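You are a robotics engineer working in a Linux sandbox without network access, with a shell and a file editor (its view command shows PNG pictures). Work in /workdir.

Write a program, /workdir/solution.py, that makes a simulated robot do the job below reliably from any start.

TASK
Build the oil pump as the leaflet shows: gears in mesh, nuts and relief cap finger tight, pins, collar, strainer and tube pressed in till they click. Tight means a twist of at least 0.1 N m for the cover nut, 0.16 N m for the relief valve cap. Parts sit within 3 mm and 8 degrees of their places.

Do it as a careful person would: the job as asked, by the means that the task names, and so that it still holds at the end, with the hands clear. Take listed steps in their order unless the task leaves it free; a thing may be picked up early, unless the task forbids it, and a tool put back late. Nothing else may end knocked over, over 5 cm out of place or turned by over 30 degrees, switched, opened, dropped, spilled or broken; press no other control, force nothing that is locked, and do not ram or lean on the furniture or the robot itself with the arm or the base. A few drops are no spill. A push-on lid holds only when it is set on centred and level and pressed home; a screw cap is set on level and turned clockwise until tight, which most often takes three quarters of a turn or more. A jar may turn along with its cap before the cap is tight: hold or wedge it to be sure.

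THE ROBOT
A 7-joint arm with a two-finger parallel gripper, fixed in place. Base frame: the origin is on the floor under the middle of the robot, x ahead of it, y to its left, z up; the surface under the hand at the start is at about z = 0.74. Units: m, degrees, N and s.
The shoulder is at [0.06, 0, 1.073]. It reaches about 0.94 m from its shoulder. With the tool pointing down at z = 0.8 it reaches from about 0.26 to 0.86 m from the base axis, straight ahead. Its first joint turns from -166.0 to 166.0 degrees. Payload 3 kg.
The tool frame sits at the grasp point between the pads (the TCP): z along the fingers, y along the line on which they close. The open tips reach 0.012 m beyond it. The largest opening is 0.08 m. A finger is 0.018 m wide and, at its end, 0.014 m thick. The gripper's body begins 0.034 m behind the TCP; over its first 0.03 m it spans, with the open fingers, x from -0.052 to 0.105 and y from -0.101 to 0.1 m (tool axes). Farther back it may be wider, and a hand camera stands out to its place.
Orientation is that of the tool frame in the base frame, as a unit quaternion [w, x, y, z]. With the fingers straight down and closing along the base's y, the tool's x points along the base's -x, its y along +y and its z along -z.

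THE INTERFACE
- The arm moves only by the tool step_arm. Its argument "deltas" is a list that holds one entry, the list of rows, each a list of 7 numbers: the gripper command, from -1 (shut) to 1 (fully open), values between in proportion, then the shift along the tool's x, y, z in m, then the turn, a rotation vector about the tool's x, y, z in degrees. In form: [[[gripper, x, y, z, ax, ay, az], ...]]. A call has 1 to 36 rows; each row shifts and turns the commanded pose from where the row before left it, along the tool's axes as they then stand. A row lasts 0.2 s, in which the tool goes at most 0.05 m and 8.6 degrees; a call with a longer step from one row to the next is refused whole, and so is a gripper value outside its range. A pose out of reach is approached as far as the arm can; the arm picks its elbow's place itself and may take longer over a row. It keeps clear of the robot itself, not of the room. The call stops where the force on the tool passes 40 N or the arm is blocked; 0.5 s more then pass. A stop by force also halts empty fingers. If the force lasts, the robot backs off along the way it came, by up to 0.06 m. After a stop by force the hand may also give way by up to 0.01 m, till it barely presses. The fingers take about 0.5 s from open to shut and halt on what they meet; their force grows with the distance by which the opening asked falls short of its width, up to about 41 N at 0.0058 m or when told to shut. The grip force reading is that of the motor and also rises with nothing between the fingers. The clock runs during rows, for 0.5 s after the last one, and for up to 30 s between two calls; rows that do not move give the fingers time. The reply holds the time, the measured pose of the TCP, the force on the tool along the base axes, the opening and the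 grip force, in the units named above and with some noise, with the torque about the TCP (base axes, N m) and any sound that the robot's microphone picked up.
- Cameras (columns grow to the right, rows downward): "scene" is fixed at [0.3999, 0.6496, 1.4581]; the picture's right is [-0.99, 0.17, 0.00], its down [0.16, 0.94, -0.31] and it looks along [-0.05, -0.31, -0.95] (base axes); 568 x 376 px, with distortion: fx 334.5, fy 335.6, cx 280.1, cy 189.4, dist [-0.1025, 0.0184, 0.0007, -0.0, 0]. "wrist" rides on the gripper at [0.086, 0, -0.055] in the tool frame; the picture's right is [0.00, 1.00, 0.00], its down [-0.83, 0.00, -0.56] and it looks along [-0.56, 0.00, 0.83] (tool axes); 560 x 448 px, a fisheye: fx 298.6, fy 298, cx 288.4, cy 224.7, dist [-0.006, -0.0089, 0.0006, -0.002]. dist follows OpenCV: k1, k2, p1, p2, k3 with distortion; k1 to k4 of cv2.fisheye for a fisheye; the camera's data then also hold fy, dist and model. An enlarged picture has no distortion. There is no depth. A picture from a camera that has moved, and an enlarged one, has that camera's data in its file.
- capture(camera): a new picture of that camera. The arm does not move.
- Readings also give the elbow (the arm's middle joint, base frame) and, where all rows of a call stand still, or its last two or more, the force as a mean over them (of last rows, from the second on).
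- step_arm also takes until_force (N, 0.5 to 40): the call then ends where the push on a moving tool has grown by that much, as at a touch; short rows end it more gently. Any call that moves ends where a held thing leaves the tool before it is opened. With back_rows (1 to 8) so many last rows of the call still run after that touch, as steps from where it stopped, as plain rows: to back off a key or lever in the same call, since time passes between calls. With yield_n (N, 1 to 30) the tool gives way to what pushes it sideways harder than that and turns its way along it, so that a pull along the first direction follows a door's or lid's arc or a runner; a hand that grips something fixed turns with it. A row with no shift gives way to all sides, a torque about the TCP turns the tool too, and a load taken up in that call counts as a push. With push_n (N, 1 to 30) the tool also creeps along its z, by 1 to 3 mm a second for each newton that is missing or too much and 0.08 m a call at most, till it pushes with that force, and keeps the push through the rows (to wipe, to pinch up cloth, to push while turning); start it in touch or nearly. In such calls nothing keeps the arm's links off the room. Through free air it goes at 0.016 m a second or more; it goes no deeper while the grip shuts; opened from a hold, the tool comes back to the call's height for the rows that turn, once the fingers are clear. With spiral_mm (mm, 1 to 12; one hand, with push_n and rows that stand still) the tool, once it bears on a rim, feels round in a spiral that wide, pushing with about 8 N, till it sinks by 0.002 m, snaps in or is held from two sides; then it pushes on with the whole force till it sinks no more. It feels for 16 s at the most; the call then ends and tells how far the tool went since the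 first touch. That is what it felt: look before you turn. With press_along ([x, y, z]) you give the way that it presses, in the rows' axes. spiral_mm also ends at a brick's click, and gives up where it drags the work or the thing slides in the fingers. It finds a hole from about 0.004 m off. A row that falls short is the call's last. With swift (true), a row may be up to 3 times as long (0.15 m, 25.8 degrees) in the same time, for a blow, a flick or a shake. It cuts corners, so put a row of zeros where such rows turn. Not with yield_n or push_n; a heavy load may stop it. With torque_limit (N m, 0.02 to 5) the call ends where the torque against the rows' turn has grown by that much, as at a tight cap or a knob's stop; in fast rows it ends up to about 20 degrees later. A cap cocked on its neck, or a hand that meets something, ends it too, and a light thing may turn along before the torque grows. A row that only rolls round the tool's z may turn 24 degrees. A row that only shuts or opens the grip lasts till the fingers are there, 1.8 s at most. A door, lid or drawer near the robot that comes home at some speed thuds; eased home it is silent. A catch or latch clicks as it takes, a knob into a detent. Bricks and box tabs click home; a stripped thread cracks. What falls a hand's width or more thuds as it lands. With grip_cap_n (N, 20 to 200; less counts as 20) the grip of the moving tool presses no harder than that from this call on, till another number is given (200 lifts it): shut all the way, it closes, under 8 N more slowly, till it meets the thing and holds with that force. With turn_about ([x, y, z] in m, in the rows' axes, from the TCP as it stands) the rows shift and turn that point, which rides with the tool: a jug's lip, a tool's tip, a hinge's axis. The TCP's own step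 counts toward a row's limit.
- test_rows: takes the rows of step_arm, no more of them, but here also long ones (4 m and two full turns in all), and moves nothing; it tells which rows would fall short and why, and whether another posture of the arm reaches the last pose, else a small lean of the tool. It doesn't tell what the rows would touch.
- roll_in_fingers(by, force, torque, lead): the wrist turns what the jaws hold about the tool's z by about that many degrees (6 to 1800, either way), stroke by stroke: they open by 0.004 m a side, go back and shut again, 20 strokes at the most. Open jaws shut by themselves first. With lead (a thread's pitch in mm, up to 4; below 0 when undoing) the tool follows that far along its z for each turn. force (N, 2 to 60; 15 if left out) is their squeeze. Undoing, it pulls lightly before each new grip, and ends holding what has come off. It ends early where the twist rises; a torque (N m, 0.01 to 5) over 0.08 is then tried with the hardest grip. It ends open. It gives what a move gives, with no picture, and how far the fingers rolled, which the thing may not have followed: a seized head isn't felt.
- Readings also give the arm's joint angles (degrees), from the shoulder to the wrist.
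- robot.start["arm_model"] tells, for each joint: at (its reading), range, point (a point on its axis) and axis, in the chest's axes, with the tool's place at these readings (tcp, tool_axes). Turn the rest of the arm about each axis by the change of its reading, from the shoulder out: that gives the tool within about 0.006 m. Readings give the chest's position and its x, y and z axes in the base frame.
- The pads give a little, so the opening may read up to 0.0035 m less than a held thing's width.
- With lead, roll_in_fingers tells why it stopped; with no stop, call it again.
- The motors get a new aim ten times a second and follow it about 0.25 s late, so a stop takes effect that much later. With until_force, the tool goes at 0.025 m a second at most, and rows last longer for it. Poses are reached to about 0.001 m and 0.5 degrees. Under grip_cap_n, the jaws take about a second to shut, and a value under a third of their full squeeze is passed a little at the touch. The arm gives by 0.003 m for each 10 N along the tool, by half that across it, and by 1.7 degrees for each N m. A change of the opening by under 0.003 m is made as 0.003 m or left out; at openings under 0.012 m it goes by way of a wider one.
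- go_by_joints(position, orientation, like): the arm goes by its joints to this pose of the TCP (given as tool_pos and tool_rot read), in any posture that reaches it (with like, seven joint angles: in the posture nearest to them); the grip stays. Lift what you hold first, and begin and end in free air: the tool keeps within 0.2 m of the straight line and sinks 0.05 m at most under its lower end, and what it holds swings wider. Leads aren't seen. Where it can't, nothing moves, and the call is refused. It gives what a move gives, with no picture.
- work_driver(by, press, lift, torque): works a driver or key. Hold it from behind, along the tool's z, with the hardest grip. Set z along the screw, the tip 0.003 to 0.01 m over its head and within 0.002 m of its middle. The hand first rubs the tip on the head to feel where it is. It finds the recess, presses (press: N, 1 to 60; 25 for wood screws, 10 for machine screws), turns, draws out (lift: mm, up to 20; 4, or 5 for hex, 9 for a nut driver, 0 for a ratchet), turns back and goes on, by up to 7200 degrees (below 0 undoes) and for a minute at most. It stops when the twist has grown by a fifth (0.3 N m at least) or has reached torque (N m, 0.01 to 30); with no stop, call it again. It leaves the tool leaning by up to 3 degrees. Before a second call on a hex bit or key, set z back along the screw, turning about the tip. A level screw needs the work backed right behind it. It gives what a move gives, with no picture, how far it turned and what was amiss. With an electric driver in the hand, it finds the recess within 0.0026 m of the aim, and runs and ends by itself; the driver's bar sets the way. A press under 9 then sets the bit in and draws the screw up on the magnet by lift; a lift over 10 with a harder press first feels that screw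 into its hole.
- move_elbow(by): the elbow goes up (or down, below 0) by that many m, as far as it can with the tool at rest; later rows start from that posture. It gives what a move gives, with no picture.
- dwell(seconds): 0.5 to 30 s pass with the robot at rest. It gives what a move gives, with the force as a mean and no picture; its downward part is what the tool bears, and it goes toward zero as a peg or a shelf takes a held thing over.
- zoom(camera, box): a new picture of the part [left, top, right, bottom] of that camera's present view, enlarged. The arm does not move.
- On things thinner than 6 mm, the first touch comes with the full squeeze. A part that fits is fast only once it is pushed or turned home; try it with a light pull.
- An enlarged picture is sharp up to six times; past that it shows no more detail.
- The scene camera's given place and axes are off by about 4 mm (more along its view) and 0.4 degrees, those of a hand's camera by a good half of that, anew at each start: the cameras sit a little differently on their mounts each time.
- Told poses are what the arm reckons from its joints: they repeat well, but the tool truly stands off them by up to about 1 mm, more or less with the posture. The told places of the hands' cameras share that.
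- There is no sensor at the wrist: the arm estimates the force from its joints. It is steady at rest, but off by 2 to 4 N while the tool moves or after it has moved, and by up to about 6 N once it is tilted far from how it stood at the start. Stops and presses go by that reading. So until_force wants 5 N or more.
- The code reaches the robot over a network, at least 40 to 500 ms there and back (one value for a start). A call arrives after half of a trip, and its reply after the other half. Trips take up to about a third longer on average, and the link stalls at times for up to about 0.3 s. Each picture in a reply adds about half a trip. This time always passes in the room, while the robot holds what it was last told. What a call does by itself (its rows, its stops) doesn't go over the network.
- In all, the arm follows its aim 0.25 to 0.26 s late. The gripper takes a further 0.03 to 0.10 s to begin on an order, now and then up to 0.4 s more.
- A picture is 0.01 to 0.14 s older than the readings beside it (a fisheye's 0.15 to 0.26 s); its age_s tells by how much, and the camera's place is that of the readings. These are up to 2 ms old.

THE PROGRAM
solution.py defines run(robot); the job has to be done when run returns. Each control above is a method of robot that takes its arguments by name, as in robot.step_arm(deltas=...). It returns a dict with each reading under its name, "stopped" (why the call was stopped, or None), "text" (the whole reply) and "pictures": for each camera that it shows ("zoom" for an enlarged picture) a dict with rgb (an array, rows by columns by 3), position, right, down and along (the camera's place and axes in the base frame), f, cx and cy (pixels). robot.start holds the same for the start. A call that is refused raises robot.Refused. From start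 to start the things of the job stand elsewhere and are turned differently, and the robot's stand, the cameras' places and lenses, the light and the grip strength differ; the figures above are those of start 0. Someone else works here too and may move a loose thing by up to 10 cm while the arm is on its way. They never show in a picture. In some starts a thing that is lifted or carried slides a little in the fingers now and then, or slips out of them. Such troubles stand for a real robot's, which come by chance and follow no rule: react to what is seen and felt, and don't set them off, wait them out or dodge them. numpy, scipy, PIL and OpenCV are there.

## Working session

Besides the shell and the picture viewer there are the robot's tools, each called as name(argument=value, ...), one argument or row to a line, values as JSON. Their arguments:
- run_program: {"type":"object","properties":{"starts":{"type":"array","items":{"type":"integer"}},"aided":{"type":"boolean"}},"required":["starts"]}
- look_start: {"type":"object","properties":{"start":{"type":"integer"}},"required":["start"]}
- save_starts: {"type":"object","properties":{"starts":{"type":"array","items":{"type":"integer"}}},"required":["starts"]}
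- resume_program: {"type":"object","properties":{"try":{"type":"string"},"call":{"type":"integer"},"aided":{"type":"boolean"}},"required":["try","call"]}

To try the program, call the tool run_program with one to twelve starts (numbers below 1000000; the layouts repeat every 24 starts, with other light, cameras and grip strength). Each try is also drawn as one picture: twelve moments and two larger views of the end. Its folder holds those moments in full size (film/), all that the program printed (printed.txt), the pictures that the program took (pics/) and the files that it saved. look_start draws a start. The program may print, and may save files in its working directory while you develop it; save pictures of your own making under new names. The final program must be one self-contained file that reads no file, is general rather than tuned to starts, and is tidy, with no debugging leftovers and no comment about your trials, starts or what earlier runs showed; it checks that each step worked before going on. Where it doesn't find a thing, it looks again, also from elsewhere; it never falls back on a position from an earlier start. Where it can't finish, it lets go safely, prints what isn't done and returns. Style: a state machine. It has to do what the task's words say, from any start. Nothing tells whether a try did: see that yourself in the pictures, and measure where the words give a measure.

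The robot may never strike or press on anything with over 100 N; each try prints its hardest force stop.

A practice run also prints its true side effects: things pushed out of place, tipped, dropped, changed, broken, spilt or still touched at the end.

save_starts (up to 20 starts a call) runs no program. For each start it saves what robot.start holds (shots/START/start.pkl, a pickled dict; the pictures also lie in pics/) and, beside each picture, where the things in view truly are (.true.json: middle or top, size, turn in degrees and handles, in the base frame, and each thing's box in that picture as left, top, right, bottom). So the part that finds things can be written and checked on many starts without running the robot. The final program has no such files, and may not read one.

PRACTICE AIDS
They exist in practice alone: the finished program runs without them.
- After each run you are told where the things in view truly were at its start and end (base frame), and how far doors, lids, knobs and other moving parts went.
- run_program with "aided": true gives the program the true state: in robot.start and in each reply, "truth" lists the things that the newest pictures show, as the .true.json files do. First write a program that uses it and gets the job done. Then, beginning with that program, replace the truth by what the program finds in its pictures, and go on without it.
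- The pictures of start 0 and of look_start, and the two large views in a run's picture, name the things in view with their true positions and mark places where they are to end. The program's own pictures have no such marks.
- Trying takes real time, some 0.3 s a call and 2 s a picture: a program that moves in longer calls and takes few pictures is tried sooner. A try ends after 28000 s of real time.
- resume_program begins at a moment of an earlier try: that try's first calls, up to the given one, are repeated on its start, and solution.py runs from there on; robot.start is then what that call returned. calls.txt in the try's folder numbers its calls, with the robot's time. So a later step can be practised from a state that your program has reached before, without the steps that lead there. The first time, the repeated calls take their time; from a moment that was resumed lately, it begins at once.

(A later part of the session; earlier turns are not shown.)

```bash
cd /workdir; wc -l runs/037_start44/log.txt; head -90 runs/037_start44/log.txt | cut -c1-260; cat runs/037_start44/printed.txt | head -20
```

```text
1842 runs/037_start44/log.txt
   REFUSED go_by_joints it found no way there; nothing moved {'position': [-0.23752901900283363, 0.4962083130414053, 1.211336901127295], 'like': [108.02374066456127, 4.184309652642004, 3.8400161368816823, 95.02084263992244, 27.5029707250482, 85.65475224030422,
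   REFUSED go_by_joints it found no way there; nothing moved {'position': [-0.22551295553292153, 0.4054516346282971, 1.2390559571253135], 'like': [82.26187033228064, -18.257845173678998, 29.62000806844084, 113.01042131996121, 30.5014853625241, 81.4773761201521
   REFUSED go_by_joints it found no way there; nothing moved {'position': [-0.21813855883140137, 0.37651244986838117, 1.195901132804552], 'like': [69.38093516614032, -29.478922586839502, 42.510004034220415, 122.0052106599806, 32.000742681262054, 79.38868806007
   REFUSED go_by_joints it found no way there; nothing moved {'position': [-0.22551295553292153, 0.4054516346282971, 1.2390559571253135], 'like': [82.26187033228064, -18.257845173678998, 29.62000806844084, 113.01042131996121, 30.5014853625241, 81.4773761201521
   REFUSED go_by_joints it found no way there; nothing moved {'position': [-0.23752901900283363, 0.4962083130414053, 1.211336901127295], 'like': [108.02374066456127, 4.184309652642004, 3.8400161368816823, 95.02084263992244, 27.5029707250482, 85.65475224030422,
   REFUSED go_by_joints it found no way there; nothing moved {'position': [-0.16752303241707756, 0.34358283827319397, 1.4170310260627228], 'like': [57.96187033228064, -34.007845173679, 27.27000806844084, 101.01042131996121, 53.7014853625241, 108.1773761201521,
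   [4 t6.4] step_arm 7 {} p [-217.3  396.1 1264.3] F [-0.8  0.3 -0.1] M [ 0.22 -0.2  -0.06] w 80.0 g 0  {'out of reach, approached as far as the arm can': "row 2 (row 2: the arm would meet the robot's body; short by 0.028 m and 3.0 degrees)"}
   REFUSED go_by_joints it found no way there; nothing moved {'position': [-0.23752901900283363, 0.4962083130414053, 1.211336901127295], 'like': [108.02374066456127, 4.184309652642004, 3.8400161368816823, 95.02084263992244, 27.5029707250482, 85.65475224030422,
   [5 t8.6] step_arm 9 {} p [-219.   499.7 1072.7] F [ 0.2 -0.2  0.3] M [ 0.09 -0.13  0.28] w 80.0 g 0  {'out of reach, approached as far as the arm can': "row 8 (row 8: the arm would meet the robot's body; short by 0.018 m and 1.0 degrees)"}
   REFUSED go_by_joints it found no way there; nothing moved {'position': [0.027450439491854904, 0.5141771466738805, 1.2110989084527177], 'like': [79.8539781584083, -7.961438564648358, 3.298029978922934, 109.39104001567965, 28.461710563008506, 83.1503634095452
   REFUSED go_by_joints it found no way there; nothing moved {'position': [-0.14276380703841296, 0.3794673546515292, 1.395144383198263], 'like': [35.82698907920415, -45.83071928232418, 35.14901498946147, 104.59552000783982, 59.330855281504256, 107.475181704772
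   REFUSED go_by_joints it found no way there; nothing moved {'position': [-0.24065601886398622, 0.416104036643145, 1.282452536843537], 'like': [13.813494539602074, -64.76535964116209, 51.07450749473074, 102.19776000391991, 74.76542764075214, 119.6375908523863
   REFUSED go_by_joints it found no way there; nothing moved {'position': [-0.14276380703841296, 0.3794673546515292, 1.395144383198263], 'like': [35.82698907920415, -45.83071928232418, 35.14901498946147, 104.59552000783982, 59.330855281504256, 107.475181704772
   [9 t13.0] step_arm 6 {} p [-193.2  400.9 1251.4] F [-0.1 -0.9 -0.1] M [0.31 0.11 0.08] w 80.0 g 0  {'out of reach, approached as far as the arm can': "row 5 (row 5: the arm would meet the robot's body; short by 0.009 m and 1.0 degrees)"}
   REFUSED go_by_joints it found no way there; nothing moved {'position': [0.027450439491854904, 0.5141771466738805, 1.2110989084527177], 'like': [79.8539781584083, -7.961438564648358, 3.298029978922934, 109.39104001567965, 28.461710563008506, 83.1503634095452
   REFUSED go_by_joints it found no way there; nothing moved {'position': [-0.06295533024162318, 0.3696448259205008, 1.3903973095532414], 'like': [45.57698907920415, -42.73071928232418, 24.249014989461468, 111.14552000783982, 51.78085528150425, 102.92518170477
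   [10 t13.9] step_arm 3 {} p [-191.3  400.7 1252. ] F [-0.7 -0.4 -0.6] M [ 0.2  -0.22 -0.12] w 80.0 g 0  {'out of reach, approached as far as the arm can': "row 1 (row 1: the arm would meet the robot's body; short by 0.025 m and 3.0 degrees)"}
   REFUSED go_by_joints it found no way there; nothing moved {'position': [0.027450439491854904, 0.5141771466738805, 1.2110989084527177], 'like': [79.8539781584083, -7.961438564648358, 3.298029978922934, 109.39104001567965, 28.461710563008506, 83.1503634095452
   [11 t16.2] step_arm 9 {} p [ -89.8  497.3 1130.4] F [-0.8 -0.3  0.6] M [ 0.29 -0.27  0.08] w 80.0 g 0  {'out of reach, approached as far as the arm can': "row 7 (row 7: the arm would meet the robot's body; short by 0.008 m and 1.0 degrees)"}
   REFUSED go_by_joints it found no way there; nothing moved {'position': [0.26329762582999844, 0.5008885452691313, 1.210976788689233], 'like': [54.42424686481452, -4.896931734936799, 3.687025454792034, 106.42352083960424, 28.70865068180041, 80.74888400630692,
   REFUSED go_by_joints it found no way there; nothing moved {'position': [0.0270906928733135, 0.41728396211787744, 1.3824727464304651], 'like': [22.61212343240726, -43.4484658674684, 31.493512727396016, 108.56176041980211, 53.8543253409002, 102.67444200315346
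   REFUSED go_by_joints it found no way there; nothing moved {'position': [-0.07924258829882255, 0.4446698377722477, 1.2996854686089594], 'like': [6.70606171620363, -62.7242329337342, 45.396756363698, 109.63088020990105, 66.4271626704501, 113.63722100157673, 6
   REFUSED go_by_joints it found no way there; nothing moved {'position': [0.0270906928733135, 0.41728396211787744, 1.3824727464304651], 'like': [22.61212343240726, -43.4484658674684, 31.493512727396016, 108.56176041980211, 53.8543253409002, 102.67444200315346
   [15 t20.8] step_arm 5 {} p [-160.9  411.  1260.3] F [ 0.   0.9 -0.3] M [0.07 0.1  0.12] w 80.0 g 0  {'out of reach, approached as far as the arm can': "row 4 (row 4: the arm would meet the robot's body; short by 0.022 m and 2.0 degrees)"}
   REFUSED go_by_joints it found no way there; nothing moved {'position': [0.26329762582999844, 0.5008885452691313, 1.210976788689233], 'like': [54.42424686481452, -4.896931734936799, 3.687025454792034, 106.42352083960424, 28.70865068180041, 80.74888400630692,
   REFUSED go_by_joints it found no way there; nothing moved {'position': [0.041982162836952046, 0.4000560374933418, 1.398122655146601], 'like': [33.66212343240726, -42.0984658674684, 23.993512727396016, 110.56176041980211, 48.6043253409002, 97.12444200315346,
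   [16 t21.7] step_arm 1 {} p [-161.1  411.1 1260.2] F [ 0.   1.1 -0.1] M [0.04 0.09 0.11] w 80.0 g 0  {'out of reach, approached as far as the arm can': "row 1 (row 1: the arm would meet the robot's body; short by 0.028 m and 5.0 degrees)"}
   REFUSED go_by_joints it found no way there; nothing moved {'position': [0.26329762582999844, 0.5008885452691313, 1.210976788689233], 'like': [54.42424686481452, -4.896931734936799, 3.687025454792034, 106.42352083960424, 28.70865068180041, 80.74888400630692,
   [17 t24.1] step_arm 11 {} p [ -36.2  472.9 1203.9] F [-1.2  0.2  0.4] M [-0.01 -0.25  0.19] w 80.0 g 0  {'out of reach, approached as far as the arm can': "row 6 (row 6: the arm would meet the robot's body; short by 0.017 m and 1.0 degrees)"}
   REFUSED go_by_joints it found no way there; nothing moved {'position': [0.14858808664507142, 0.3678810875845277, 1.3061908007854242], 'like': [32.34662569449368, -44.082635865997425, 21.50402574892423, 123.76101413953808, 33.8169368901827, 88.96019391081616
   REFUSED go_by_joints it found no way there; nothing moved {'position': [0.021182953639481084, 0.38148602526238673, 1.3288893331556948], 'like': [8.973312847246842, -66.94131793299871, 33.25201287446212, 119.58050706976904, 56.50846844509135, 107.88009695540
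   REFUSED go_by_joints it found no way there; nothing moved {'position': [-0.024535555008098158, 0.422392068577484, 1.2833854021150934], 'like': [-2.7133435763765794, -78.37065896649935, 39.126006437231055, 117.49025353488452, 67.85423422254567, 117.340048477
   REFUSED go_by_joints it found no way there; nothing moved {'position': [0.021182953639481084, 0.38148602526238673, 1.3288893331556948], 'like': [8.973312847246842, -66.94131793299871, 33.25201287446212, 119.58050706976904, 56.50846844509135, 107.88009695540
   [21 t31.8] step_arm 3 {} p [-256.   275.1 1213.2] F [-2.1  0.  -0.3] M [ 0.15 -0.13 -0.14] w 80.0 g 0  {'out of reach, approached as far as the arm can': "row 3 (row 3: the arm would meet the robot's body; short by 0.015 m and 3.0 degrees)"}
   REFUSED go_by_joints it found no way there; nothing moved {'position': [0.14858808664507142, 0.3678810875845277, 1.3061908007854242], 'like': [32.34662569449368, -44.082635865997425, 21.50402574892423, 123.76101413953808, 33.8169368901827, 88.96019391081616
   REFUSED go_by_joints it found no way there; nothing moved {'position': [-0.08326598094016414, 0.35267783023101956, 1.2972628521452132], 'like': [42.67331284724684, -62.64131793299872, 36.052012874462115, 125.13050706976904, 40.25846844509135, 91.28009695540
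   REFUSED go_by_joints it found no way there; nothing moved {'position': [0.14858808664507142, 0.3678810875845277, 1.3061908007854242], 'like': [32.34662569449368, -44.082635865997425, 21.50402574892423, 123.76101413953808, 33.8169368901827, 88.96019391081616
   [23 t34.6] step_arm 8 {} p [-273.3  242.3 1172.7] F [-1.1 -0.2  0.7] M [ 0.01  0.   -0.18] w 80.0 g 0  {'out of reach, approached as far as the arm can': "row 3 (row 3: the arm would meet the robot's body; short by 0.023 m and 1.0 degrees)"}
   REFUSED go_by_joints it found no way there; nothing moved {'position': [0.19193942528475355, 0.4799804618742733, 0.9685729794095506], 'like': [79.09325138898735, 1.6347282680051478, -1.991948502151537, 132.12202827907615, -11.566126219634597, 51.12038782163
   REFUSED go_by_joints it found no way there; nothing moved {'position': [-0.045731596878652414, 0.4018608075896967, 1.2362278679512906], 'like': [69.99662569449367, -39.582635865997425, 26.804025748924232, 130.71101413953807, 15.816936890182703, 71.560193910
   REFUSED go_by_joints it found no way there; nothing moved {'position': [-0.17467668163557248, 0.3097817761239007, 1.2524842167896353], 'like': [65.44831284724684, -60.191317932998714, 41.20201287446211, 130.00550706976904, 29.508468445091353, 81.78009695540
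   REFUSED go_by_joints it found no way there; nothing moved {'position': [-0.045731596878652414, 0.4018608075896967, 1.2362278679512906], 'like': [69.99662569449367, -39.582635865997425, 26.804025748924232, 130.71101413953807, 15.816936890182703, 71.560193910
   REFUSED go_by_joints it found no way there; nothing moved {'position': [0.19193942528475355, 0.4799804618742733, 0.9685729794095506], 'like': [79.09325138898735, 1.6347282680051478, -1.991948502151537, 132.12202827907615, -11.566126219634597, 51.12038782163
   REFUSED go_by_joints it found no way there; nothing moved {'position': [-0.14951580838312817, 0.4201198067734947, 1.2589853998880856], 'like': [66.49662569449367, -36.832635865997425, 40.45402574892424, 122.01101413953808, 16.066936890182703, 69.01019391081
   REFUSED go_by_joints it found no way there; nothing moved {'position': [0.19193942528475355, 0.4799804618742733, 0.9685729794095506], 'like': [79.09325138898735, 1.6347282680051478, -1.991948502151537, 132.12202827907615, -11.566126219634597, 51.12038782163
   REFUSED go_by_joints it found no way there; nothing moved {'position': [-0.03702472337980963, 0.46551459940098444, 1.1262348643317628], 'like': [53.38264812050567, -37.88079007005706, 48.73062241450081, 142.88550136125025, 17.546304395081886, 41.91931171455
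   REFUSED go_by_joints it found no way there; nothing moved {'position': [-0.03702472337980963, 0.46551459940098444, 1.1262348643317628], 'like': [53.38264812050567, -37.88079007005706, 48.73062241450081, 142.88550136125025, 17.546304395081886, 41.91931171455
   REFUSED go_by_joints it found no way there; nothing moved {'position': [-0.0838391847371835, 0.4485963380175841, 1.1014799969826568], 'like': [47.491324060252836, -45.34039503502853, 60.96531120725041, 141.44275068062512, 23.22315219754094, 47.5096558572753
   REFUSED go_by_joints it found no way there; nothing moved {'position': [-0.03702472337980963, 0.46551459940098444, 1.1262348643317628], 'like': [53.38264812050567, -37.88079007005706, 48.73062241450081, 142.88550136125025, 17.546304395081886, 41.91931171455
   REFUSED go_by_joints it found no way there; nothing moved {'position': [0.1713481757557209, 0.4842762363261023, 0.9886974024355536], 'like': [77.26529624101134, -8.261580140114113, -0.438755170998391, 148.77100272250047, -5.207391209836224, 19.6386234291015
   REFUSED go_by_joints it found no way there; nothing moved {'position': [0.09068310170494913, 0.4581378670743555, 1.1927076573009845], 'like': [51.03264812050567, -40.68079007005706, 31.380622414500806, 143.48550136125021, 27.596304395081887, 43.269311714550
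   REFUSED go_by_joints it found no way there; nothing moved {'position': [0.015033387997611652, 0.4491313041544507, 1.2014322920426126], 'like': [37.91632406025283, -56.890395035028526, 47.290311207250404, 140.8427506806251, 43.998152197540946, 55.08465585727
   [33 t52.6] step_arm 4 {} p [ -24.2  461.1 1145. ] F [-1.2 -0.5  0. ] M [ 0.19  0.02 -0.09] w 80.0 g 0  {'out of reach, approached as far as the arm can': "row 2 (row 2: the arm would meet the robot's body; short by 0.023 m and 2.0 degrees)"}
   REFUSED go_by_joints it found no way there; nothing moved {'position': [0.09068310170494913, 0.4581378670743555, 1.1927076573009845], 'like': [51.03264812050567, -40.68079007005706, 31.380622414500806, 143.48550136125021, 27.596304395081887, 43.269311714550
   [34 t53.4] step_arm 3 {} p [ -23.7  461.4 1144.7] F [ 0.  -0.2  1. ] M [0.1  0.09 0.05] w 80.0 g 0  {'out of reach, approached as far as the arm can': "row 1 (row 1: the arm would meet the robot's body; short by 0.026 m and 3.0 degrees)"}
   REFUSED go_by_joints it found no way there; nothing moved {'position': [0.1713481757557209, 0.4842762363261023, 0.9886974024355536], 'like': [77.26529624101134, -8.261580140114113, -0.438755170998391, 148.77100272250047, -5.207391209836224, 19.6386234291015
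   REFUSED go_by_joints it found no way there; nothing moved {'position': [0.11052140634668202, 0.43230804982577076, 1.2240598148272324], 'like': [47.03264812050567, -47.08079007005706, 29.230622414500804, 143.23550136125021, 32.29630439508189, 49.519311714550
   REFUSED go_by_joints it found no way there; nothing moved {'position': [0.1713481757557209, 0.4842762363261023, 0.9886974024355536], 'like': [77.26529624101134, -8.261580140114113, -0.438755170998391, 148.77100272250047, -5.207391209836224, 19.6386234291015
   [36 t55.3] step_arm 9 {} p [  -5.7  433.9 1161.7] F [-1.   0.2  1.2] M [ 0.14 -0.03  0.09] w 80.0 g 0  {'out of reach, approached as far as the arm can': "row 1 (row 1: the arm would meet the robot's body; short by 0.012 m and 2.0 degrees)"}
   REFUSED go_by_joints it found no way there; nothing moved {'position': [0.06333309788588135, 0.4441057454041729, 1.2264920741757073], 'like': [44.25123595685734, -39.10173002258351, 29.168828760786965, 132.72887652003328, 41.85744008994885, 70.0641113967525
   REFUSED go_by_joints it found no way there; nothing moved {'position': [0.0017459622650935883, 0.4248995728432119, 1.2271839846077721], 'like': [32.77561797842867, -61.200865011291754, 42.034414380393486, 137.16443826001665, 53.37872004497443, 73.5820556983
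   REFUSED go_by_joints it found no way there; nothing moved {'position': [-0.011685241058359174, 0.42672547360843543, 1.2002619514008979], 'like': [27.037808989214334, -72.25043250564588, 48.467207190196746, 139.3822191300083, 59.13936002248722, 75.3410278491
   [39 t58.4] step_arm 10 {} p [ -82.2  436.6 1284.8] F [ 0.   0.5 -0.6] M [ 0.2   0.04 -0.01] w 80.0 g 0  {'out of reach, approached as far as the arm can': "row 6 (row 6: the arm would meet the robot's body; short by 0.026 m and 6.0 degrees)"}
   REFUSED go_by_joints it found no way there; nothing moved {'position': [0.0017459622650935883, 0.4248995728432119, 1.2271839846077721], 'like': [32.77561797842867, -61.200865011291754, 42.034414380393486, 137.16443826001665, 53.37872004497443, 73.5820556983
   [40 t59.2] step_arm 4 {} p [ -82.2  436.5 1284.7] F [-0.2  0.5  0.9] M [-0.04  0.18 -0.05] w 80.0 g 0  {'out of reach, approached as far as the arm can': "row 1 (row 1: the arm would meet the robot's body; short by 0.007 m and 6.0 degrees)"}
   REFUSED go_by_joints it found no way there; nothing moved {'position': [0.06333309788588135, 0.4441057454041729, 1.2264920741757073], 'like': [44.25123595685734, -39.10173002258351, 29.168828760786965, 132.72887652003328, 41.85744008994885, 70.0641113967525
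   REFUSED go_by_joints it found no way there; nothing moved {'position': [-0.003803086955941765, 0.4196985584643835, 1.3083839924957352], 'like': [30.07561797842867, -61.60086501129175, 36.88441438039348, 128.21443826001664, 51.77872004497443, 79.332055698376
   [41 t60.1] step_arm 3 {} p [ -82.2  436.5 1284.7] F [-0.2  0.7  1. ] M [-0.05  0.17 -0.06] w 80.0 g 0  {'out of reach, approached as far as the arm can': "row 1 (row 1: the arm would meet the robot's body; short by 0.027 m and 6.0 degrees)"}
   REFUSED go_by_joints it found no way there; nothing moved {'position': [0.06333309788588135, 0.4441057454041729, 1.2264920741757073], 'like': [44.25123595685734, -39.10173002258351, 29.168828760786965, 132.72887652003328, 41.85744008994885, 70.0641113967525
   [42 t61.3] step_arm 5 {} p [ -48.2  457.4 1268.5] F [-1.1  0.4  0.7] M [ 0.18  0.   -0.04] w 80.0 g 0  {'out of reach, approached as far as the arm can': "row 3 (row 3: the arm would meet the robot's body; short by 0.022 m and 7.0 degrees)"}
   REFUSED go_by_joints it found no way there; nothing moved {'position': [0.18374636153530677, 0.4956726035844829, 0.988707112556636], 'like': [67.20247191371469, 5.096539954832977, 3.4376575215739322, 123.85775304006658, 18.8148801798977, 63.028222793505, 48
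   REFUSED go_by_joints it found no way there; nothing moved {'position': [0.1098221699095568, 0.4406625496485996, 1.3032774204551325], 'like': [38.601235956857344, -37.651730022583514, 25.118828760786965, 122.57887652003329, 40.10744008994885, 77.464111396752
   REFUSED go_by_joints it found no way there; nothing moved {'position': [0.016144759472606546, 0.4237587257674469, 1.3367887691154583], 'like': [24.300617978428672, -59.025865011291756, 35.95941438039348, 121.93943826001664, 50.75372004497443, 84.68205569837
   [43 t62.5] step_arm 5 {} p [ -72.4  433.6 1285.3] F [ 0.9 -0.2 -0.3] M [ 0.31  0.16 -0.01] w 80.0 g 0  {'out of reach, approached as far as the arm can': "row 2 (row 2: the arm would meet the robot's body; short by 0.011 m and 2.0 degrees)"}
   REFUSED go_by_joints it found no way there; nothing moved {'position': [0.1098221699095568, 0.4406625496485996, 1.3032774204551325], 'like': [38.601235956857344, -37.651730022583514, 25.118828760786965, 122.57887652003329, 40.10744008994885, 77.464111396752
   [44 t63.5] step_arm 6 {} p [ -50.2  454.1 1290.8] F [-2.1 -1.3  0.2] M [ 0.24 -0.42  0.02] w 80.0 g 0  {'out of reach, approached as far as the arm can': "row 2 (row 2: the arm would meet the robot's body; short by 0.003 m and 1.0 degrees)"}
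   REFUSED go_by_joints it found no way there; nothing moved {'position': [0.18374636153530677, 0.4956726035844829, 0.988707112556636], 'like': [67.20247191371469, 5.096539954832977, 3.4376575215739322, 123.85775304006658, 18.8148801798977, 63.028222793505, 48
   REFUSED go_by_joints it found no way there; nothing moved {'position': [0.1202452664427715, 0.4378990969201692, 1.3137349564477212], 'like': [38.00123595685734, -37.35173002258351, 24.018828760786967, 121.37887652003329, 39.95744008994885, 78.2641113967525,
   REFUSED go_by_joints it found no way there; nothing moved {'position': [0.18374636153530677, 0.4956726035844829, 0.988707112556636], 'like': [67.20247191371469, 5.096539954832977, 3.4376575215739322, 123.85775304006658, 18.8148801798977, 63.028222793505, 48
   [46 t66.8] step_arm 12 {} p [  45.4  575.9 1198.5] F [ 0.6 -0.8  0.1] M [0.18 0.09 0.18] w 80.0 g 0  {'out of reach, approached as far as the arm can': "row 7 (row 7: the arm would meet the robot's body; short by 0.008 m and 2.0 degrees)"}
   REFUSED go_by_joints it found no way there; nothing moved {'position': [0.16246831950692664, 0.46398418478798076, 1.3036564316675139], 'like': [33.76769159076231, -39.4241852071186, 31.345018142647934, 125.63388176877532, 29.878354420044463, 59.343257060591
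   REFUSED go_by_joints it found no way there; nothing moved {'position': [0.06897628398430791, 0.4888901187421792, 1.3336843098839108], 'like': [12.733845795381155, -60.2120926035593, 47.12250907132397, 118.91694088438766, 45.489177210022234, 68.7216285302958
   REFUSED go_by_joints it found no way there; nothing moved {'position': [0.04018946974909958, 0.5291314143168415, 1.2859112302890472], 'like': [2.2169228976905773, -70.60604630177966, 55.01125453566198, 115.55847044219382, 53.294588605011114, 73.410814265147
   [49 t69.3] step_arm 14 {} p [  29.   522.1 1218.6] F [-0.8  0.  -0.2] M [ 0.26 -0.02 -0.14] w 80.0 g 0  {'out of reach, approached as far as the arm can': "row 3 (row 3: the arm would meet the robot's body; short by 0.012 m and 4.0 degrees)"}
   REFUSED go_by_joints it found no way there; nothing moved {'position': [0.06897628398430791, 0.4888901187421792, 1.3336843098839108], 'like': [12.733845795381155, -60.2120926035593, 47.12250907132397, 118.91694088438766, 45.489177210022234, 68.7216285302958
   [50 t70.2] step_arm 3 {} p [  29.   522.2 1218.6] F [-0.7  0.  -0.3] M [ 0.26 -0.01 -0.13] w 80.0 g 0  {'out of reach, approached as far as the arm can': "row 1 (row 1: the arm would meet the robot's body; short by 0.023 m and 3.0 degrees)"}
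   REFUSED go_by_joints it found no way there; nothing moved {'position': [0.16246831950692664, 0.46398418478798076, 1.3036564316675139], 'like': [33.76769159076231, -39.4241852071186, 31.345018142647934, 125.63388176877532, 29.878354420044463, 59.343257060591
   REFUSED go_by_joints it found no way there; nothing moved {'position': [0.061279788844799364, 0.46239865333369484, 1.3251266969529378], 'like': [16.883845795381156, -65.1620926035593, 43.77250907132397, 125.81694088438766, 50.08917721002223, 67.771628530295
   [51 t71.5] step_arm 2 {} p [  29.6  508.1 1215.6] F [-0.4  0.4 -0.1] M [0.28 0.21 0.01] w 80.0 g 0  {'out of reach, approached as far as the arm can': "row 2 (row 2: the arm would meet the robot's body; short by 0.014 m and 4.0 degrees)"}
   REFUSED go_by_joints it found no way there; nothing moved {'position': [0.16246831950692664, 0.46398418478798076, 1.3036564316675139], 'like': [33.76769159076231, -39.4241852071186, 31.345018142647934, 125.63388176877532, 29.878354420044463, 59.343257060591
Not done: pin, pin, spindle, idler gear, drive gear, cover, nut, nut, nut, nut, plunger, spring, cap, sprocket, collar, tube, strainer
```

```bash
cd /workdir; cat runs/037_start68/log.txt | cut -c1-260 | head -150
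```

```text
[56 t98] step 0 survey -> CHOOSE cpu 36.3 
      idler gear q0.76 at [-229.9  623.7  753.4] lean 0.5
      drive gear q0.59 at [-103.2  343.4  786. ] lean 0.4
      cover q0.83 at [390.8 356.8 753.9] lean 0.2
      sprocket q0.70 at [405.3 490.8 757.8] lean 0.5
      tube q0.67 at [533.6 673.5 752.6] lean 93.6
      strainer q0.63 at [252.8 550.6 760. ] lean 75.9
      pin q0.65 at [205.  316.3 747.3] lean 89.8
      pin q0.60 at [ 30.8 411.  747.3] lean 90.3
      spindle q0.73 at [-234.4  420.1  748.3] lean 89.6
      nut q0.82 at [415.5 701.6 746.8] lean 0.2
      nut q0.81 at [372.3 733.3 746.9] lean 0.5
      nut q0.78 at [ 66.7 713.7 746.8] lean 0.3
      nut q0.74 at [261.9 357.2 746.8] lean 0.2
      plunger q0.81 at [  0.6 730.5 752.1] lean 0.5
      spring q0.75 at [250.3 628.  755.5] lean 0.3
      cap q0.81 at [155.7 348.  753.2] lean 0.3
      collar q0.85 at [550.7 351.4 747. ] lean 12.3
      missing []
[56 t98] step 0 choose -> APPROACH cpu 2.3 pin q0.60 at [ 30.8 411.  747.3] lean 90.3 SHIFT joints [ 94.  22.   1. 152.   1.   6.  -4.]
 sight pin q0.60 at [ 30.8 411.  747.3] lean 90.3 -> pin q0.83 at [ 30.8 411.7 747.3] lean 90.0 truth [ 32. 412. 746.] yaw -82.0 tilt 90 {'foot_top_z': [0.738, 0.753]}
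[59 t135] step 0 approach -> GRASP cpu 0.3 
 inspect pin support 0.9294942067666903 moved [-0.21 -0.    2.52] turned [ 0.31  4.09 -0.58] centre in tool [-5.06 -0.01  9.53] world [ 30.83 411.76 774.13] lean 90.1 truth [ 32. 412. 773.] yaw -82.0 tilt 90 {'foot_top_z': [0.766, 0.781]}
[66 t146] step 0 grasp -> SET_DOWN cpu 0.3 
   REFUSED go_by_joints it found no way there; nothing moved {'position': [-0.2637312477885536, 0.36006071677396834, 0.8012584974625623], 'like': [131.97902081862316, 20.366006465543055, 0.08659382447700881, 139.5730316525706, 0.21360382965731067, 20.015709572
   REFUSED go_by_joints it found no way there; nothing moved {'position': [-0.2637312477885536, 0.36006071677396834, 0.8012584974625623], 'like': [131.97902081862316, 20.366006465543055, 0.08659382447700881, 139.5730316525706, 0.21360382965731067, 20.015709572
   REFUSED go_by_joints it found no way there; nothing moved {'position': [-0.22925124870907637, 0.38348723456550715, 0.8128939983104331], 'like': [127.38951040931158, 17.933003232771526, -0.2067030877614956, 141.4865158262853, 0.5068019148286553, 19.257854786
   REFUSED go_by_joints it found no way there; nothing moved {'position': [-0.2637312477885536, 0.36006071677396834, 0.8012584974625623], 'like': [131.97902081862316, 20.366006465543055, 0.08659382447700881, 139.5730316525706, 0.21360382965731067, 20.015709572
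 inspect pin support 0.9630633056815604 moved [-0.22 -0.06  1.14] turned [ 0.24 -2.04 -0.62] centre in tool [-5.28 -0.06 10.67] world [-269.34  361.55  771.37] lean 90.2 truth [-268.  362.  770.] yaw -21.0 tilt 90 {'foot_top_z': [0.763, 0.778]}
[79 t173] step 0 set_down -> CHOOSE cpu 0.8 
[79 t173] step 0 choose -> APPROACH cpu 0.3 pin q1.00 at [-269.3  361.8  747.3] lean 90.4 STAND joints [ 118.   34.    7.  122.   30.   47. -150.]
 sight pin q1.00 at [-269.3  361.8  747.3] lean 90.4 -> pin q0.56 at [-269.1  362.2  747.2] lean 89.7 truth [-268.  362.  746.] yaw -21.0 tilt 90 {'foot_top_z': [0.738, 0.753]}
[82 t179] step 0 approach -> GRASP cpu 0.4 
 inspect pin support 0.8784195693245095 moved [ 0.28 -0.04  0.41] turned [-0.04  3.7  -0.14] centre in tool [-2.16 -0.03 13.79] world [-268.41  361.73  776.85] lean 86.7 truth [-268.  362.  776.] yaw -21.0 tilt 90 {'foot_top_z': [0.769, 0.783]}
[89 t190] step 0 grasp -> SET_DOWN cpu 0.3 
 inspect pin support 0.9332547308069176 moved [ 0.04 -0.02  0.06] turned [-0.01  0.61 -0.01] centre in tool [-2.12 -0.05 13.85] world [-268.69  362.14  777.25] lean 0.8 truth [-268.  362.  777.] yaw -156.0 tilt 177 {'foot_top_z': [0.765, 0.788]}
[100 t211] step 0 set_down -> CHOOSE cpu 0.4 
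[100 t211] step 0 choose -> APPROACH cpu 0.1 pin q1.00 at [-268.6  362.1  752.1] lean 0.3 FIT joints [132.  27.  -0. 137.  -0.  16. -78.]
   REFUSED go_by_joints it found no way there; nothing moved {'position': [-0.2680357220795283, 0.36247324663456454, 0.8559407513487891], 'like': [132.26152829286025, 12.380695181395318, -0.002225133286188008, 139.71850088186534, -0.0054290479174421424, 27.897
   REFUSED go_by_joints it found no way there; nothing moved {'position': [-0.2680357220795283, 0.36247324663456454, 0.8559407513487891], 'like': [132.26152829286025, 12.380695181395318, -0.002225133286188008, 139.71850088186534, -0.0054290479174421424, 27.897
   REFUSED go_by_joints it found no way there; nothing moved {'position': [-0.2880705931255612, 0.38330698034534566, 0.829814250722735], 'like': [129.5807641464301, 23.94034759069766, 2.698887433356906, 122.90925044093267, -1.2027145239587211, 47.1986344754835
   REFUSED go_by_joints it found no way there; nothing moved {'position': [-0.2680357220795283, 0.36247324663456454, 0.8559407513487891], 'like': [132.26152829286025, 12.380695181395318, -0.002225133286188008, 139.71850088186534, -0.0054290479174421424, 27.897
 sight pin q1.00 at [-268.6  362.1  752.1] lean 0.3 -> pin q0.47 at [-269.5  362.1  752.1] lean 0.3 truth [-268.  363.  751.] yaw -156.0 tilt 180 {'foot_top_z': [0.74, 0.762]}
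 sight pin q1.00 at [-269.5  362.1  752.1] lean 0.3 -> pin q0.47 at [-269.5  362.3  752.1] lean 0.3 truth [-268.  363.  751.] yaw -156.0 tilt 180 {'foot_top_z': [0.74, 0.762]}
[109 t227] step 0 approach -> GRASP cpu 0.6 
 inspect pin support 0.9399750305134795 moved [-0.2   0.04 -0.25] turned [-0.42 -0.49  0.08] centre in tool [-0.53  0.02 12.7 ] world [-269.62  361.69  782.41] lean 1.0 truth [-269.  362.  781.] yaw -156.0 tilt 179 {'foot_top_z': [0.77, 0.792]}
[116 t238] step 0 grasp -> ALIGN cpu 0.3 
 body True [-0.58  0.49  0.  ] -0.03 support 0.84
 inspect pin support 0.9145094147608187 moved [ 0.03 -0.06  0.04] turned [0.1  0.12 0.07] centre in tool [-0.5  -0.04 12.73] world [179.54 439.9  809.  ] lean 0.2 truth [180. 440. 808.] yaw -173.0 tilt 179 {'foot_top_z': [0.797, 0.819]}
[125 t254] step 0 align -> INSERT cpu 0.6 
   [127 t257.6] step_arm 8 {'until_force': 6} p [180.  440.5 805.2] F [0.6 0.3 1. ] M [-0.15  0.05  0.17] w 10.8 g 35 stopped in row 7: the force on the tool changed by as much as was asked; the commanded pos 
   [128 t263.7] step_arm 8 {'push_n': 20, 'spiral_mm': 3, 'press_along': [-0.0102831310064492, 0.0031971080068660847, 0.9999420161774863]} p [180.  440.2 798.5] F [ 0.9 -1.7  9.8] M [-0.04  0.33  0.11] w 10.8 g 35 stopped in row 8: it sank and bears again, or 
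 inserted pin to 33.8 at [ 0.3  -0.17]
[132 t269] step 0 insert -> CHECK cpu 0.0 
 measure pin q 0.97 [55.41 -0.01 34.3 ] home 34 yaw 0.9 truth [180. 440. 785.] yaw -173.0 tilt 179 {'foot_top_z': [0.774, 0.796]}
[134 t271] step 1 check -> CHOOSE cpu 0.2 
[134 t271] step 1 choose -> APPROACH cpu 1.2 pin q0.65 at [205.  316.3 747.3] lean 89.8 SHIFT joints [  65.   19.    0.  162.    0.   -1. -113.]
 sight pin q0.65 at [205.  316.3 747.3] lean 89.8 -> pin q0.85 at [204.8 316.3 747.3] lean 90.3 truth [205. 317. 746.] yaw -1.0 tilt 90 {'foot_top_z': [0.74, 0.752]}
[138 t278] step 1 approach -> GRASP cpu 0.3 
 inspect pin support 0.9438096632492231 moved [-0.26 -0.01  0.39] turned [0.1  1.91 0.09] centre in tool [-0.29 -0.03  6.75] world [204.58 316.44 777.36] lean 89.5 truth [205. 317. 776.] yaw 126.0 tilt 90 {'foot_top_z': [0.77, 0.782]}
[145 t289] step 1 grasp -> SET_DOWN cpu 0.3 
 inspect pin support 0.9433334786419731 moved [-0.27 -0.03  0.28] turned [-0.02 -5.26  0.  ] centre in tool [-0.56 -0.06  7.02] world [504.96 391.25 772.65] lean 89.6 truth [506. 392. 772.] yaw 170.0 tilt 90 {'foot_top_z': [0.766, 0.778]}
[156 t307] step 1 set_down -> CHOOSE cpu 0.5 
[156 t307] step 1 choose -> APPROACH cpu 0.2 pin q1.00 at [504.8 391.4 747.3] lean 89.8 STAND joints [  18.   40.   20.  118.   49.   24. -120.]
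 sight pin q1.00 at [504.8 391.4 747.3] lean 89.8 -> pin q0.87 at [504.6 390.3 747.2] lean 89.9 truth [504. 391. 746.] yaw -162.0 tilt 90 {'foot_top_z': [0.739, 0.753]}
[159 t312] step 1 approach -> GRASP cpu 0.5 
 inspect pin support 0.9641739482784599 moved [ 0.1  -0.15  0.62] turned [-0.01  4.05 -0.02] centre in tool [-2.02 -0.13 13.77] world [504.36 390.72 776.85] lean 85.8 truth [505. 391. 776.] yaw -161.0 tilt 90 {'foot_top_z': [0.769, 0.784]}
[166 t323] step 1 grasp -> SET_DOWN cpu 0.4 
 inspect pin support 0.9518213285751522 moved [0.05 0.02 0.08] turned [-0.02  0.75 -0.  ] centre in tool [-1.97 -0.11 13.86] world [504.4  390.3  777.73] lean 0.6 truth [505. 391. 777.] yaw 9.0 tilt 4 {'foot_top_z': [0.766, 0.789]}
[177 t344] step 1 set_down -> CHOOSE cpu 0.5 
[177 t344] step 1 choose -> APPROACH cpu 0.1 pin q1.00 at [504.5 390.3 752.1] lean 0.3 FIT joints [ 41.  37.   0. 116.  -0.  27. -49.]
 sight pin q1.00 at [504.5 390.3 752.1] lean 0.3 -> pin q0.73 at [505.5 390.2 752.1] lean 0.3 truth [506. 391. 751.] yaw 8.0 tilt 0 {'foot_top_z': [0.74, 0.762]}
[181 t350] step 1 approach -> GRASP cpu 0.4 
 inspect pin support 0.9210427338941547 moved [-0.49 -0.16 -0.6 ] turned [ 0.66 -0.32  0.04] centre in tool [-0.17 -0.18 12.31] world [506.13 390.48 781.47] lean 0.8 truth [506. 390. 781.] yaw 9.0 tilt 1 {'foot_top_z': [0.769, 0.792]}
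[188 t361] step 1 grasp -> ALIGN cpu 0.4 
 body True [ 0.31 -0.17  0.  ] 0.02 support 0.82
 inspect pin support 0.9247964736498814 moved [0.03 0.08 0.03] turned [-0.42 -0.31  0.06] centre in tool [-0.14 -0.1  12.34] world [161.93 547.81 808.74] lean 0.7 truth [163. 548. 807.] yaw 109.0 tilt 1 {'foot_top_z': [0.796, 0.819]}
[196 t374] step 1 align -> INSERT cpu 0.8 
   [198 t378.0] step_arm 8 {'until_force': 6} p [162.5 549.2 805.1] F [-0.4 -1.7  3.4] M [-0.1  -0.08  0.02] w 10.8 g 35 stopped in row 6: the force on the tool changed by as much as was asked; the commanded pos 
   [199 t382.0] step_arm 8 {'push_n': 20, 'spiral_mm': 3, 'press_along': [-0.015631029332672207, -0.00525033039493441, 0.9998640432342512]} p [162.7 549.1 797.7] F [-0.4 -2.6 11.9] M [-0.12 -0.01  0.06] w 10.8 g 35 stopped in row 8: it sank and bears again, or
 inserted pin to 33.6 at [-0.34  0.15]
[203 t388] step 1 insert -> CHECK cpu 0.0 
 measure pin q 0.98 [-54.97  -0.01  34.4 ] home 34 yaw -0.3 truth [163. 549. 785.] yaw 110.0 tilt 1 {'foot_top_z': [0.774, 0.796]}
[205 t390] step 2 check -> CHOOSE cpu 0.2 
END fitted 2 real 515 cpu 50
```

View /workdir/runs/037_start44/film.png

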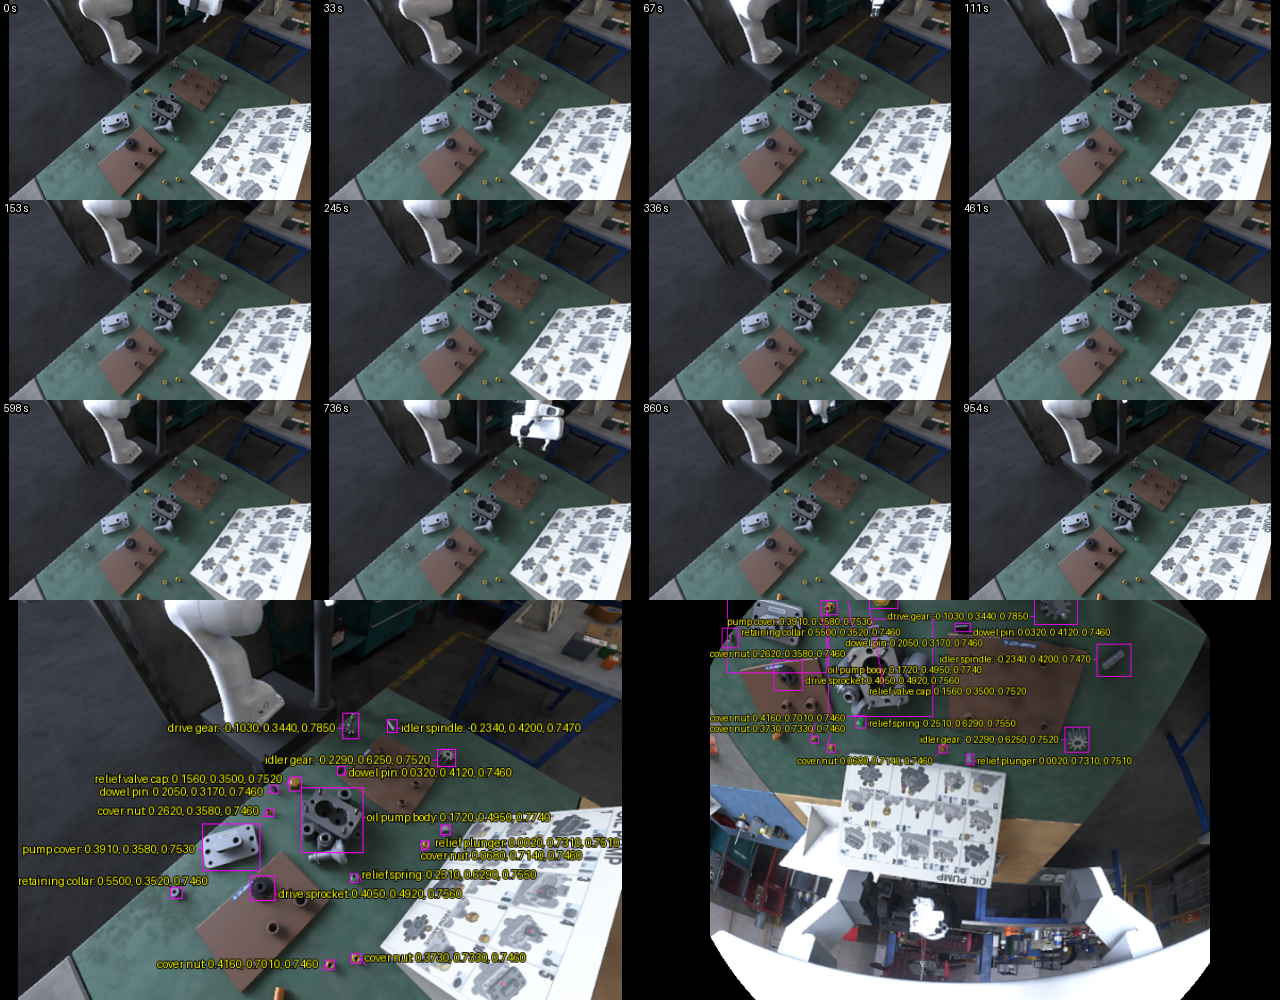

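```bash
cd /workdir; cat dev/src/40_arm.py
```

```text
# ---------------------------------------------------------------- the arm

class Trouble(Exception):
    """A step did not go as planned."""


def expect(condition, trouble):
    if not condition:
        raise Trouble(trouble)


class Kinematics:
    """Forward and inverse kinematics from the arm model that the robot tells at the start."""

    def __init__(self, start):
        model = start['arm_model']
        chest = pose(np.array(start['chest axes']).T, 1000 * np.array(start['chest position']))
        self.zero, self.limits = np.array(model['at']), np.array(model['range'])
        self.points = apply(chest, 1000 * np.array(model['point']))
        self.axes = unit(np.array(model['axis']) @ chest[:3, :3].T)
        self.tool = chest @ pose(Rotation.from_matrix(np.array(model['tool_axes']).T).as_matrix(),
                                 1000 * np.array(model['tcp']))
        self.shoulder = self.points[1]
        self.cross = np.array([np.cross(np.eye(3), axis) for axis in self.axes])
        self.square = self.cross @ self.cross

    def forward(self, q):
        angle = np.radians(q - self.zero)[:, None, None]
        turns = np.eye(3) + np.sin(angle) * self.cross + (1 - np.cos(angle)) * self.square
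        R, t = np.eye(3), np.zeros(3)
        points, axes = np.empty((7, 3)), np.empty((7, 3))
        for i in range(7):
            points[i], axes[i] = R @ self.points[i] + t, R @ self.axes[i]
            R = R @ turns[i]
            t = points[i] - R @ self.points[i]
        return pose(R, t) @ self.tool, points, axes

    def within_reach(self, T):
        """A quick test, from the wrist's distance to the shoulder."""
        to_shoulder = self.shoulder - (T[:3, 3] - 210.4 * T[:3, 2])
        along = to_shoulder @ T[:3, 2]
        return np.hypot(np.linalg.norm(to_shoulder - along * T[:3, 2]) - 88, along) < 717

    def solve(self, T, seed, comfort=0.3):
        """Joint angles for the pose, found from the seed, or None."""
        q = np.array(seed, float)
        low, high = self.limits[:, 0] + 5, self.limits[:, 1] - 5
        low[3] = 30
        for k in range(40):
            now, points, axes = self.forward(q)
            error = np.r_[(T[:3, 3] - now[:3, 3]) / 300, cv2.Rodrigues(T[:3, :3] @ now[:3, :3].T)[0].ravel()]
            if np.abs(error).max() < 1e-3 and (k > 8 or not comfort):
                return q
            J = np.vstack([np.cross(axes, now[:3, 3] - points).T / 300, axes.T])
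            right = J.T @ np.linalg.inv(J @ J.T + 1e-3 * np.eye(6))
            step = np.degrees(right @ error)
            if comfort and k < 10:
                wish = np.clip(q, low + 25, high - 25) - q
                wish[2] -= 0.5 * q[2]
                step += comfort * (wish - right @ (J @ wish))
            q = np.clip(q + step * min(1, 25 / max(np.abs(step).max(), 1e-9)), low, high)
        return None

    def postures(self, T):
        """Elbow-up joint angles that reach the pose."""
        if not self.within_reach(T):
            return []
        azimuth = heading(T[:3, 3] - 200 * T[:3, 2] - self.shoulder)
        wrists = [(0, 50)] if T[2, 2] < -0.8 else [(0, 50), (100, 70), (-100, 70)]
        found = []
        for twist, bend in wrists:
            seed = np.array([azimuth, 20, 0, 110, twist, bend, 0.0])
            start = self.forward(seed)[0]
            x = inverse(start)[:3, :3] @ (swing(T[:3, 2], start[:3, 2]) @ T)[:3, 0]
            seed[6] = wrap(heading(x) + 45) - 45
            q = self.solve(T, np.clip(seed, *self.limits.T))
            if q is not None and all(np.abs(q - other).max() > 15 for other in found):
                found.append(q)
        return found

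    def strain(self, q):
        """Grows as joints near their ends or the arm its full stretch."""
        room = np.minimum(q - self.limits[:, 0], self.limits[:, 1] - q)
        return np.sum(np.maximum(0, 1 - room / 25) ** 2) + max(0, 1 - (q[3] - 30) / 30) ** 2 + (q[2] / 120) ** 2


class Arm:
    """The robot's controls in mm and base-frame poses; keeps track of the commanded pose."""

    def __init__(self, robot):
        self.robot = robot
        self.kinematics = Kinematics(robot.start)
        self.offset, self.sightings, self.clicks = np.zeros(3), [], 0
        self._read(robot.start)
        self.aim, self.asked = self.tool, 80.0
        wrist = robot.start['pictures']['wrist']
        self.lens = {key: wrist[key] for key in ('f', 'fy', 'cx', 'cy', 'dist')}
        self.frame = np.array(wrist['rgb'].shape[1::-1])
        self.camera = Camera(inverse(pose(self.kinematics.tool[:3, :3], self.tool[:3, 3])) @ told_camera_pose(wrist))

    def _read(self, reply):
        w, x, y, z = reply['tool_rot']
        self.tool = pose(Rotation.from_quat([x, y, z, w]).as_matrix(), 1000 * np.array(reply['tool_pos']) + self.offset)
        self.joints = np.array(reply['joint angles'], float)
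        self.force = np.array(reply.get('mean force', reply['ft_force']), float)
        self.opening, self.stopped = 1000 * reply['opening'], reply.get('stopped')
        self.clicks += any(sound in str(reply.get('heard')) for sound in ('snap', 'click'))
        return reply

    def _rows(self, poses):
        rows, last = [], self.aim
        for T in poses:
            step = inverse(last) @ T
            rows.append([self.asked / 40 - 1, *(step[:3, 3] / 1000), *rotation_vector(step)])
            last = T
        return [[[float(value) for value in row] for row in rows]]

    def follow(self, poses, **options):
        """Runs one row for each pose; tells whether all of them ran."""
        for first in range(0, len(poses), 36):
            part = poses[first:first + 36]
            reply = self._read(self.robot.step_arm(deltas=self._rows(part), **options))
            self.aim = self.tool if reply['stopped'] else part[-1]
            if reply['stopped']:
                return False
        return True

    def line(self, target, stride=30.0, start=None):
        """Poses along the straight way to the target, stride mm apart at the most."""
        start = self.aim if start is None else start
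        way, spin = target[:3, 3] - start[:3, 3], rotation_vector(target @ inverse(start))
        count = int(max(1, np.ceil(np.linalg.norm(way) / stride), np.ceil(np.linalg.norm(spin) / 8)))
        return [pose(cv2.Rodrigues(np.radians(spin * s))[0] @ start[:3, :3], start[:3, 3] + way * s)
                for s in np.arange(1, count + 1) / count]

    def move(self, target, stride=30.0, rest=0, **options):
        if not rest and np.allclose(target, self.aim, atol=1e-6):
            return True
        return self.follow(self.line(target, stride) + [target] * rest, **options)

    def jump(self, target, joints, splits=2):
        """Goes by the joints; a move that is refused is made in halves, and at last along a straight line."""
        x, y, z, w = Rotation.from_matrix(target[:3, :3]).as_quat()
        position = (target[:3, 3] - self.offset) / 1000
        try:
            reply = self._read(self.robot.go_by_joints(position=position.tolist(), like=np.array(joints).tolist(),
                                                       orientation=np.array([w, x, y, z]).tolist()))
        except self.robot.Refused:
            if not splits:
                return self.move(target)
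            middle = (self.joints + joints) / 2
            return (self.jump(self.kinematics.forward(middle)[0], middle, splits - 1)
                    and self.jump(target, joints, splits - 1))
        self.aim = self.tool if reply['stopped'] else target
        return not reply['stopped']

    def expect_arrival(self, arrived):
        expect(arrived, f'the arm did not get there ({self.stopped})')

    def feel_for_hole(self, force):
        """Feels round on a rim till the held part sinks, and pushes it on with the force."""
        down = self.aim[:3, :3].T @ -Z
        if self.follow([self.aim] * 8, push_n=force, spiral_mm=3, press_along=down.tolist()):
            self.jump(self.tool, self.joints)

    def roll(self, degrees, squeeze, thread):
        """Turns what is between the fingers clockwise; gives how far they rolled and whether the twist stopped them."""
        reply = self._read(self.robot.roll_in_fingers(by=float(degrees), force=squeeze, torque=thread.torque,
                                                      lead=thread.pitch))
        self.aim, self.asked = self.tool, self.opening
        return reply.get('fingers rolled', 0), 'twist' in (reply['stopped'] or '')

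    def set_opening(self, width, **options):
        self.asked = float(np.clip(width, 0, 80))
        return self.follow([self.aim], **options)

    def rest(self, seconds=0.5):
        self._read(self.robot.dwell(seconds=seconds))

    def picture(self, point, size):
        """An enlarged wrist picture that shows size mm around the point."""
        local = apply(inverse(self.tool @ self.camera.mount @ self.camera.correction), point)
        lens = self.lens
        matrix = np.array([[lens['f'], 0, lens['cx']], [0, lens['fy'], lens['cy']], [0, 0, 1]], float)
        middle = cv2.fisheye.distortPoints(np.array([[local[:2] / local[2]]]), matrix, np.array(lens['dist'], float))
        half = np.clip(lens['f'] * np.arctan(size / 2 / np.linalg.norm(local)), self.frame[0] / 12, self.frame[1] / 2)
        middle = np.clip(middle.ravel(), half, self.frame - half)
        reply = self.robot.zoom(camera='wrist', box=[float(v) for v in (*(middle - half), *(middle + half))])
        view = View(reply['pictures']['zoom'], self.camera, self.opening)
        self._align(view)
        return view

    def _align(self, view):
        """Takes up the small offset between the told places of the tool and of its camera; the camera's count."""
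        R = self.tool[:3, :3]
        gap = view.told[:3, 3] - self.tool[:3, 3] + self.offset
        self.sightings.append(np.c_[R, np.eye(3), gap])
        rows = np.vstack([*self.sightings, np.c_[np.zeros((3, 3)), 0.7 * np.eye(3), np.zeros(3)]])
        self.camera.mount[:3, 3] = np.linalg.lstsq(rows[:, :6], rows[:, 6], rcond=None)[0][:3]
        change = shift(*gap - R @ self.camera.mount[:3, 3] - self.offset)
        self.offset, self.tool, self.aim = self.offset + change[:3, 3], change @ self.tool, change @ self.aim


def tool_down(yaw, tilt=0.0):
    """Fingers down with the camera's side towards yaw; a positive tilt lowers that side."""
    x = level(yaw)
    return pose(np.column_stack([x, np.cross(-Z, x), -Z])) @ turn(Y, -tilt)
```

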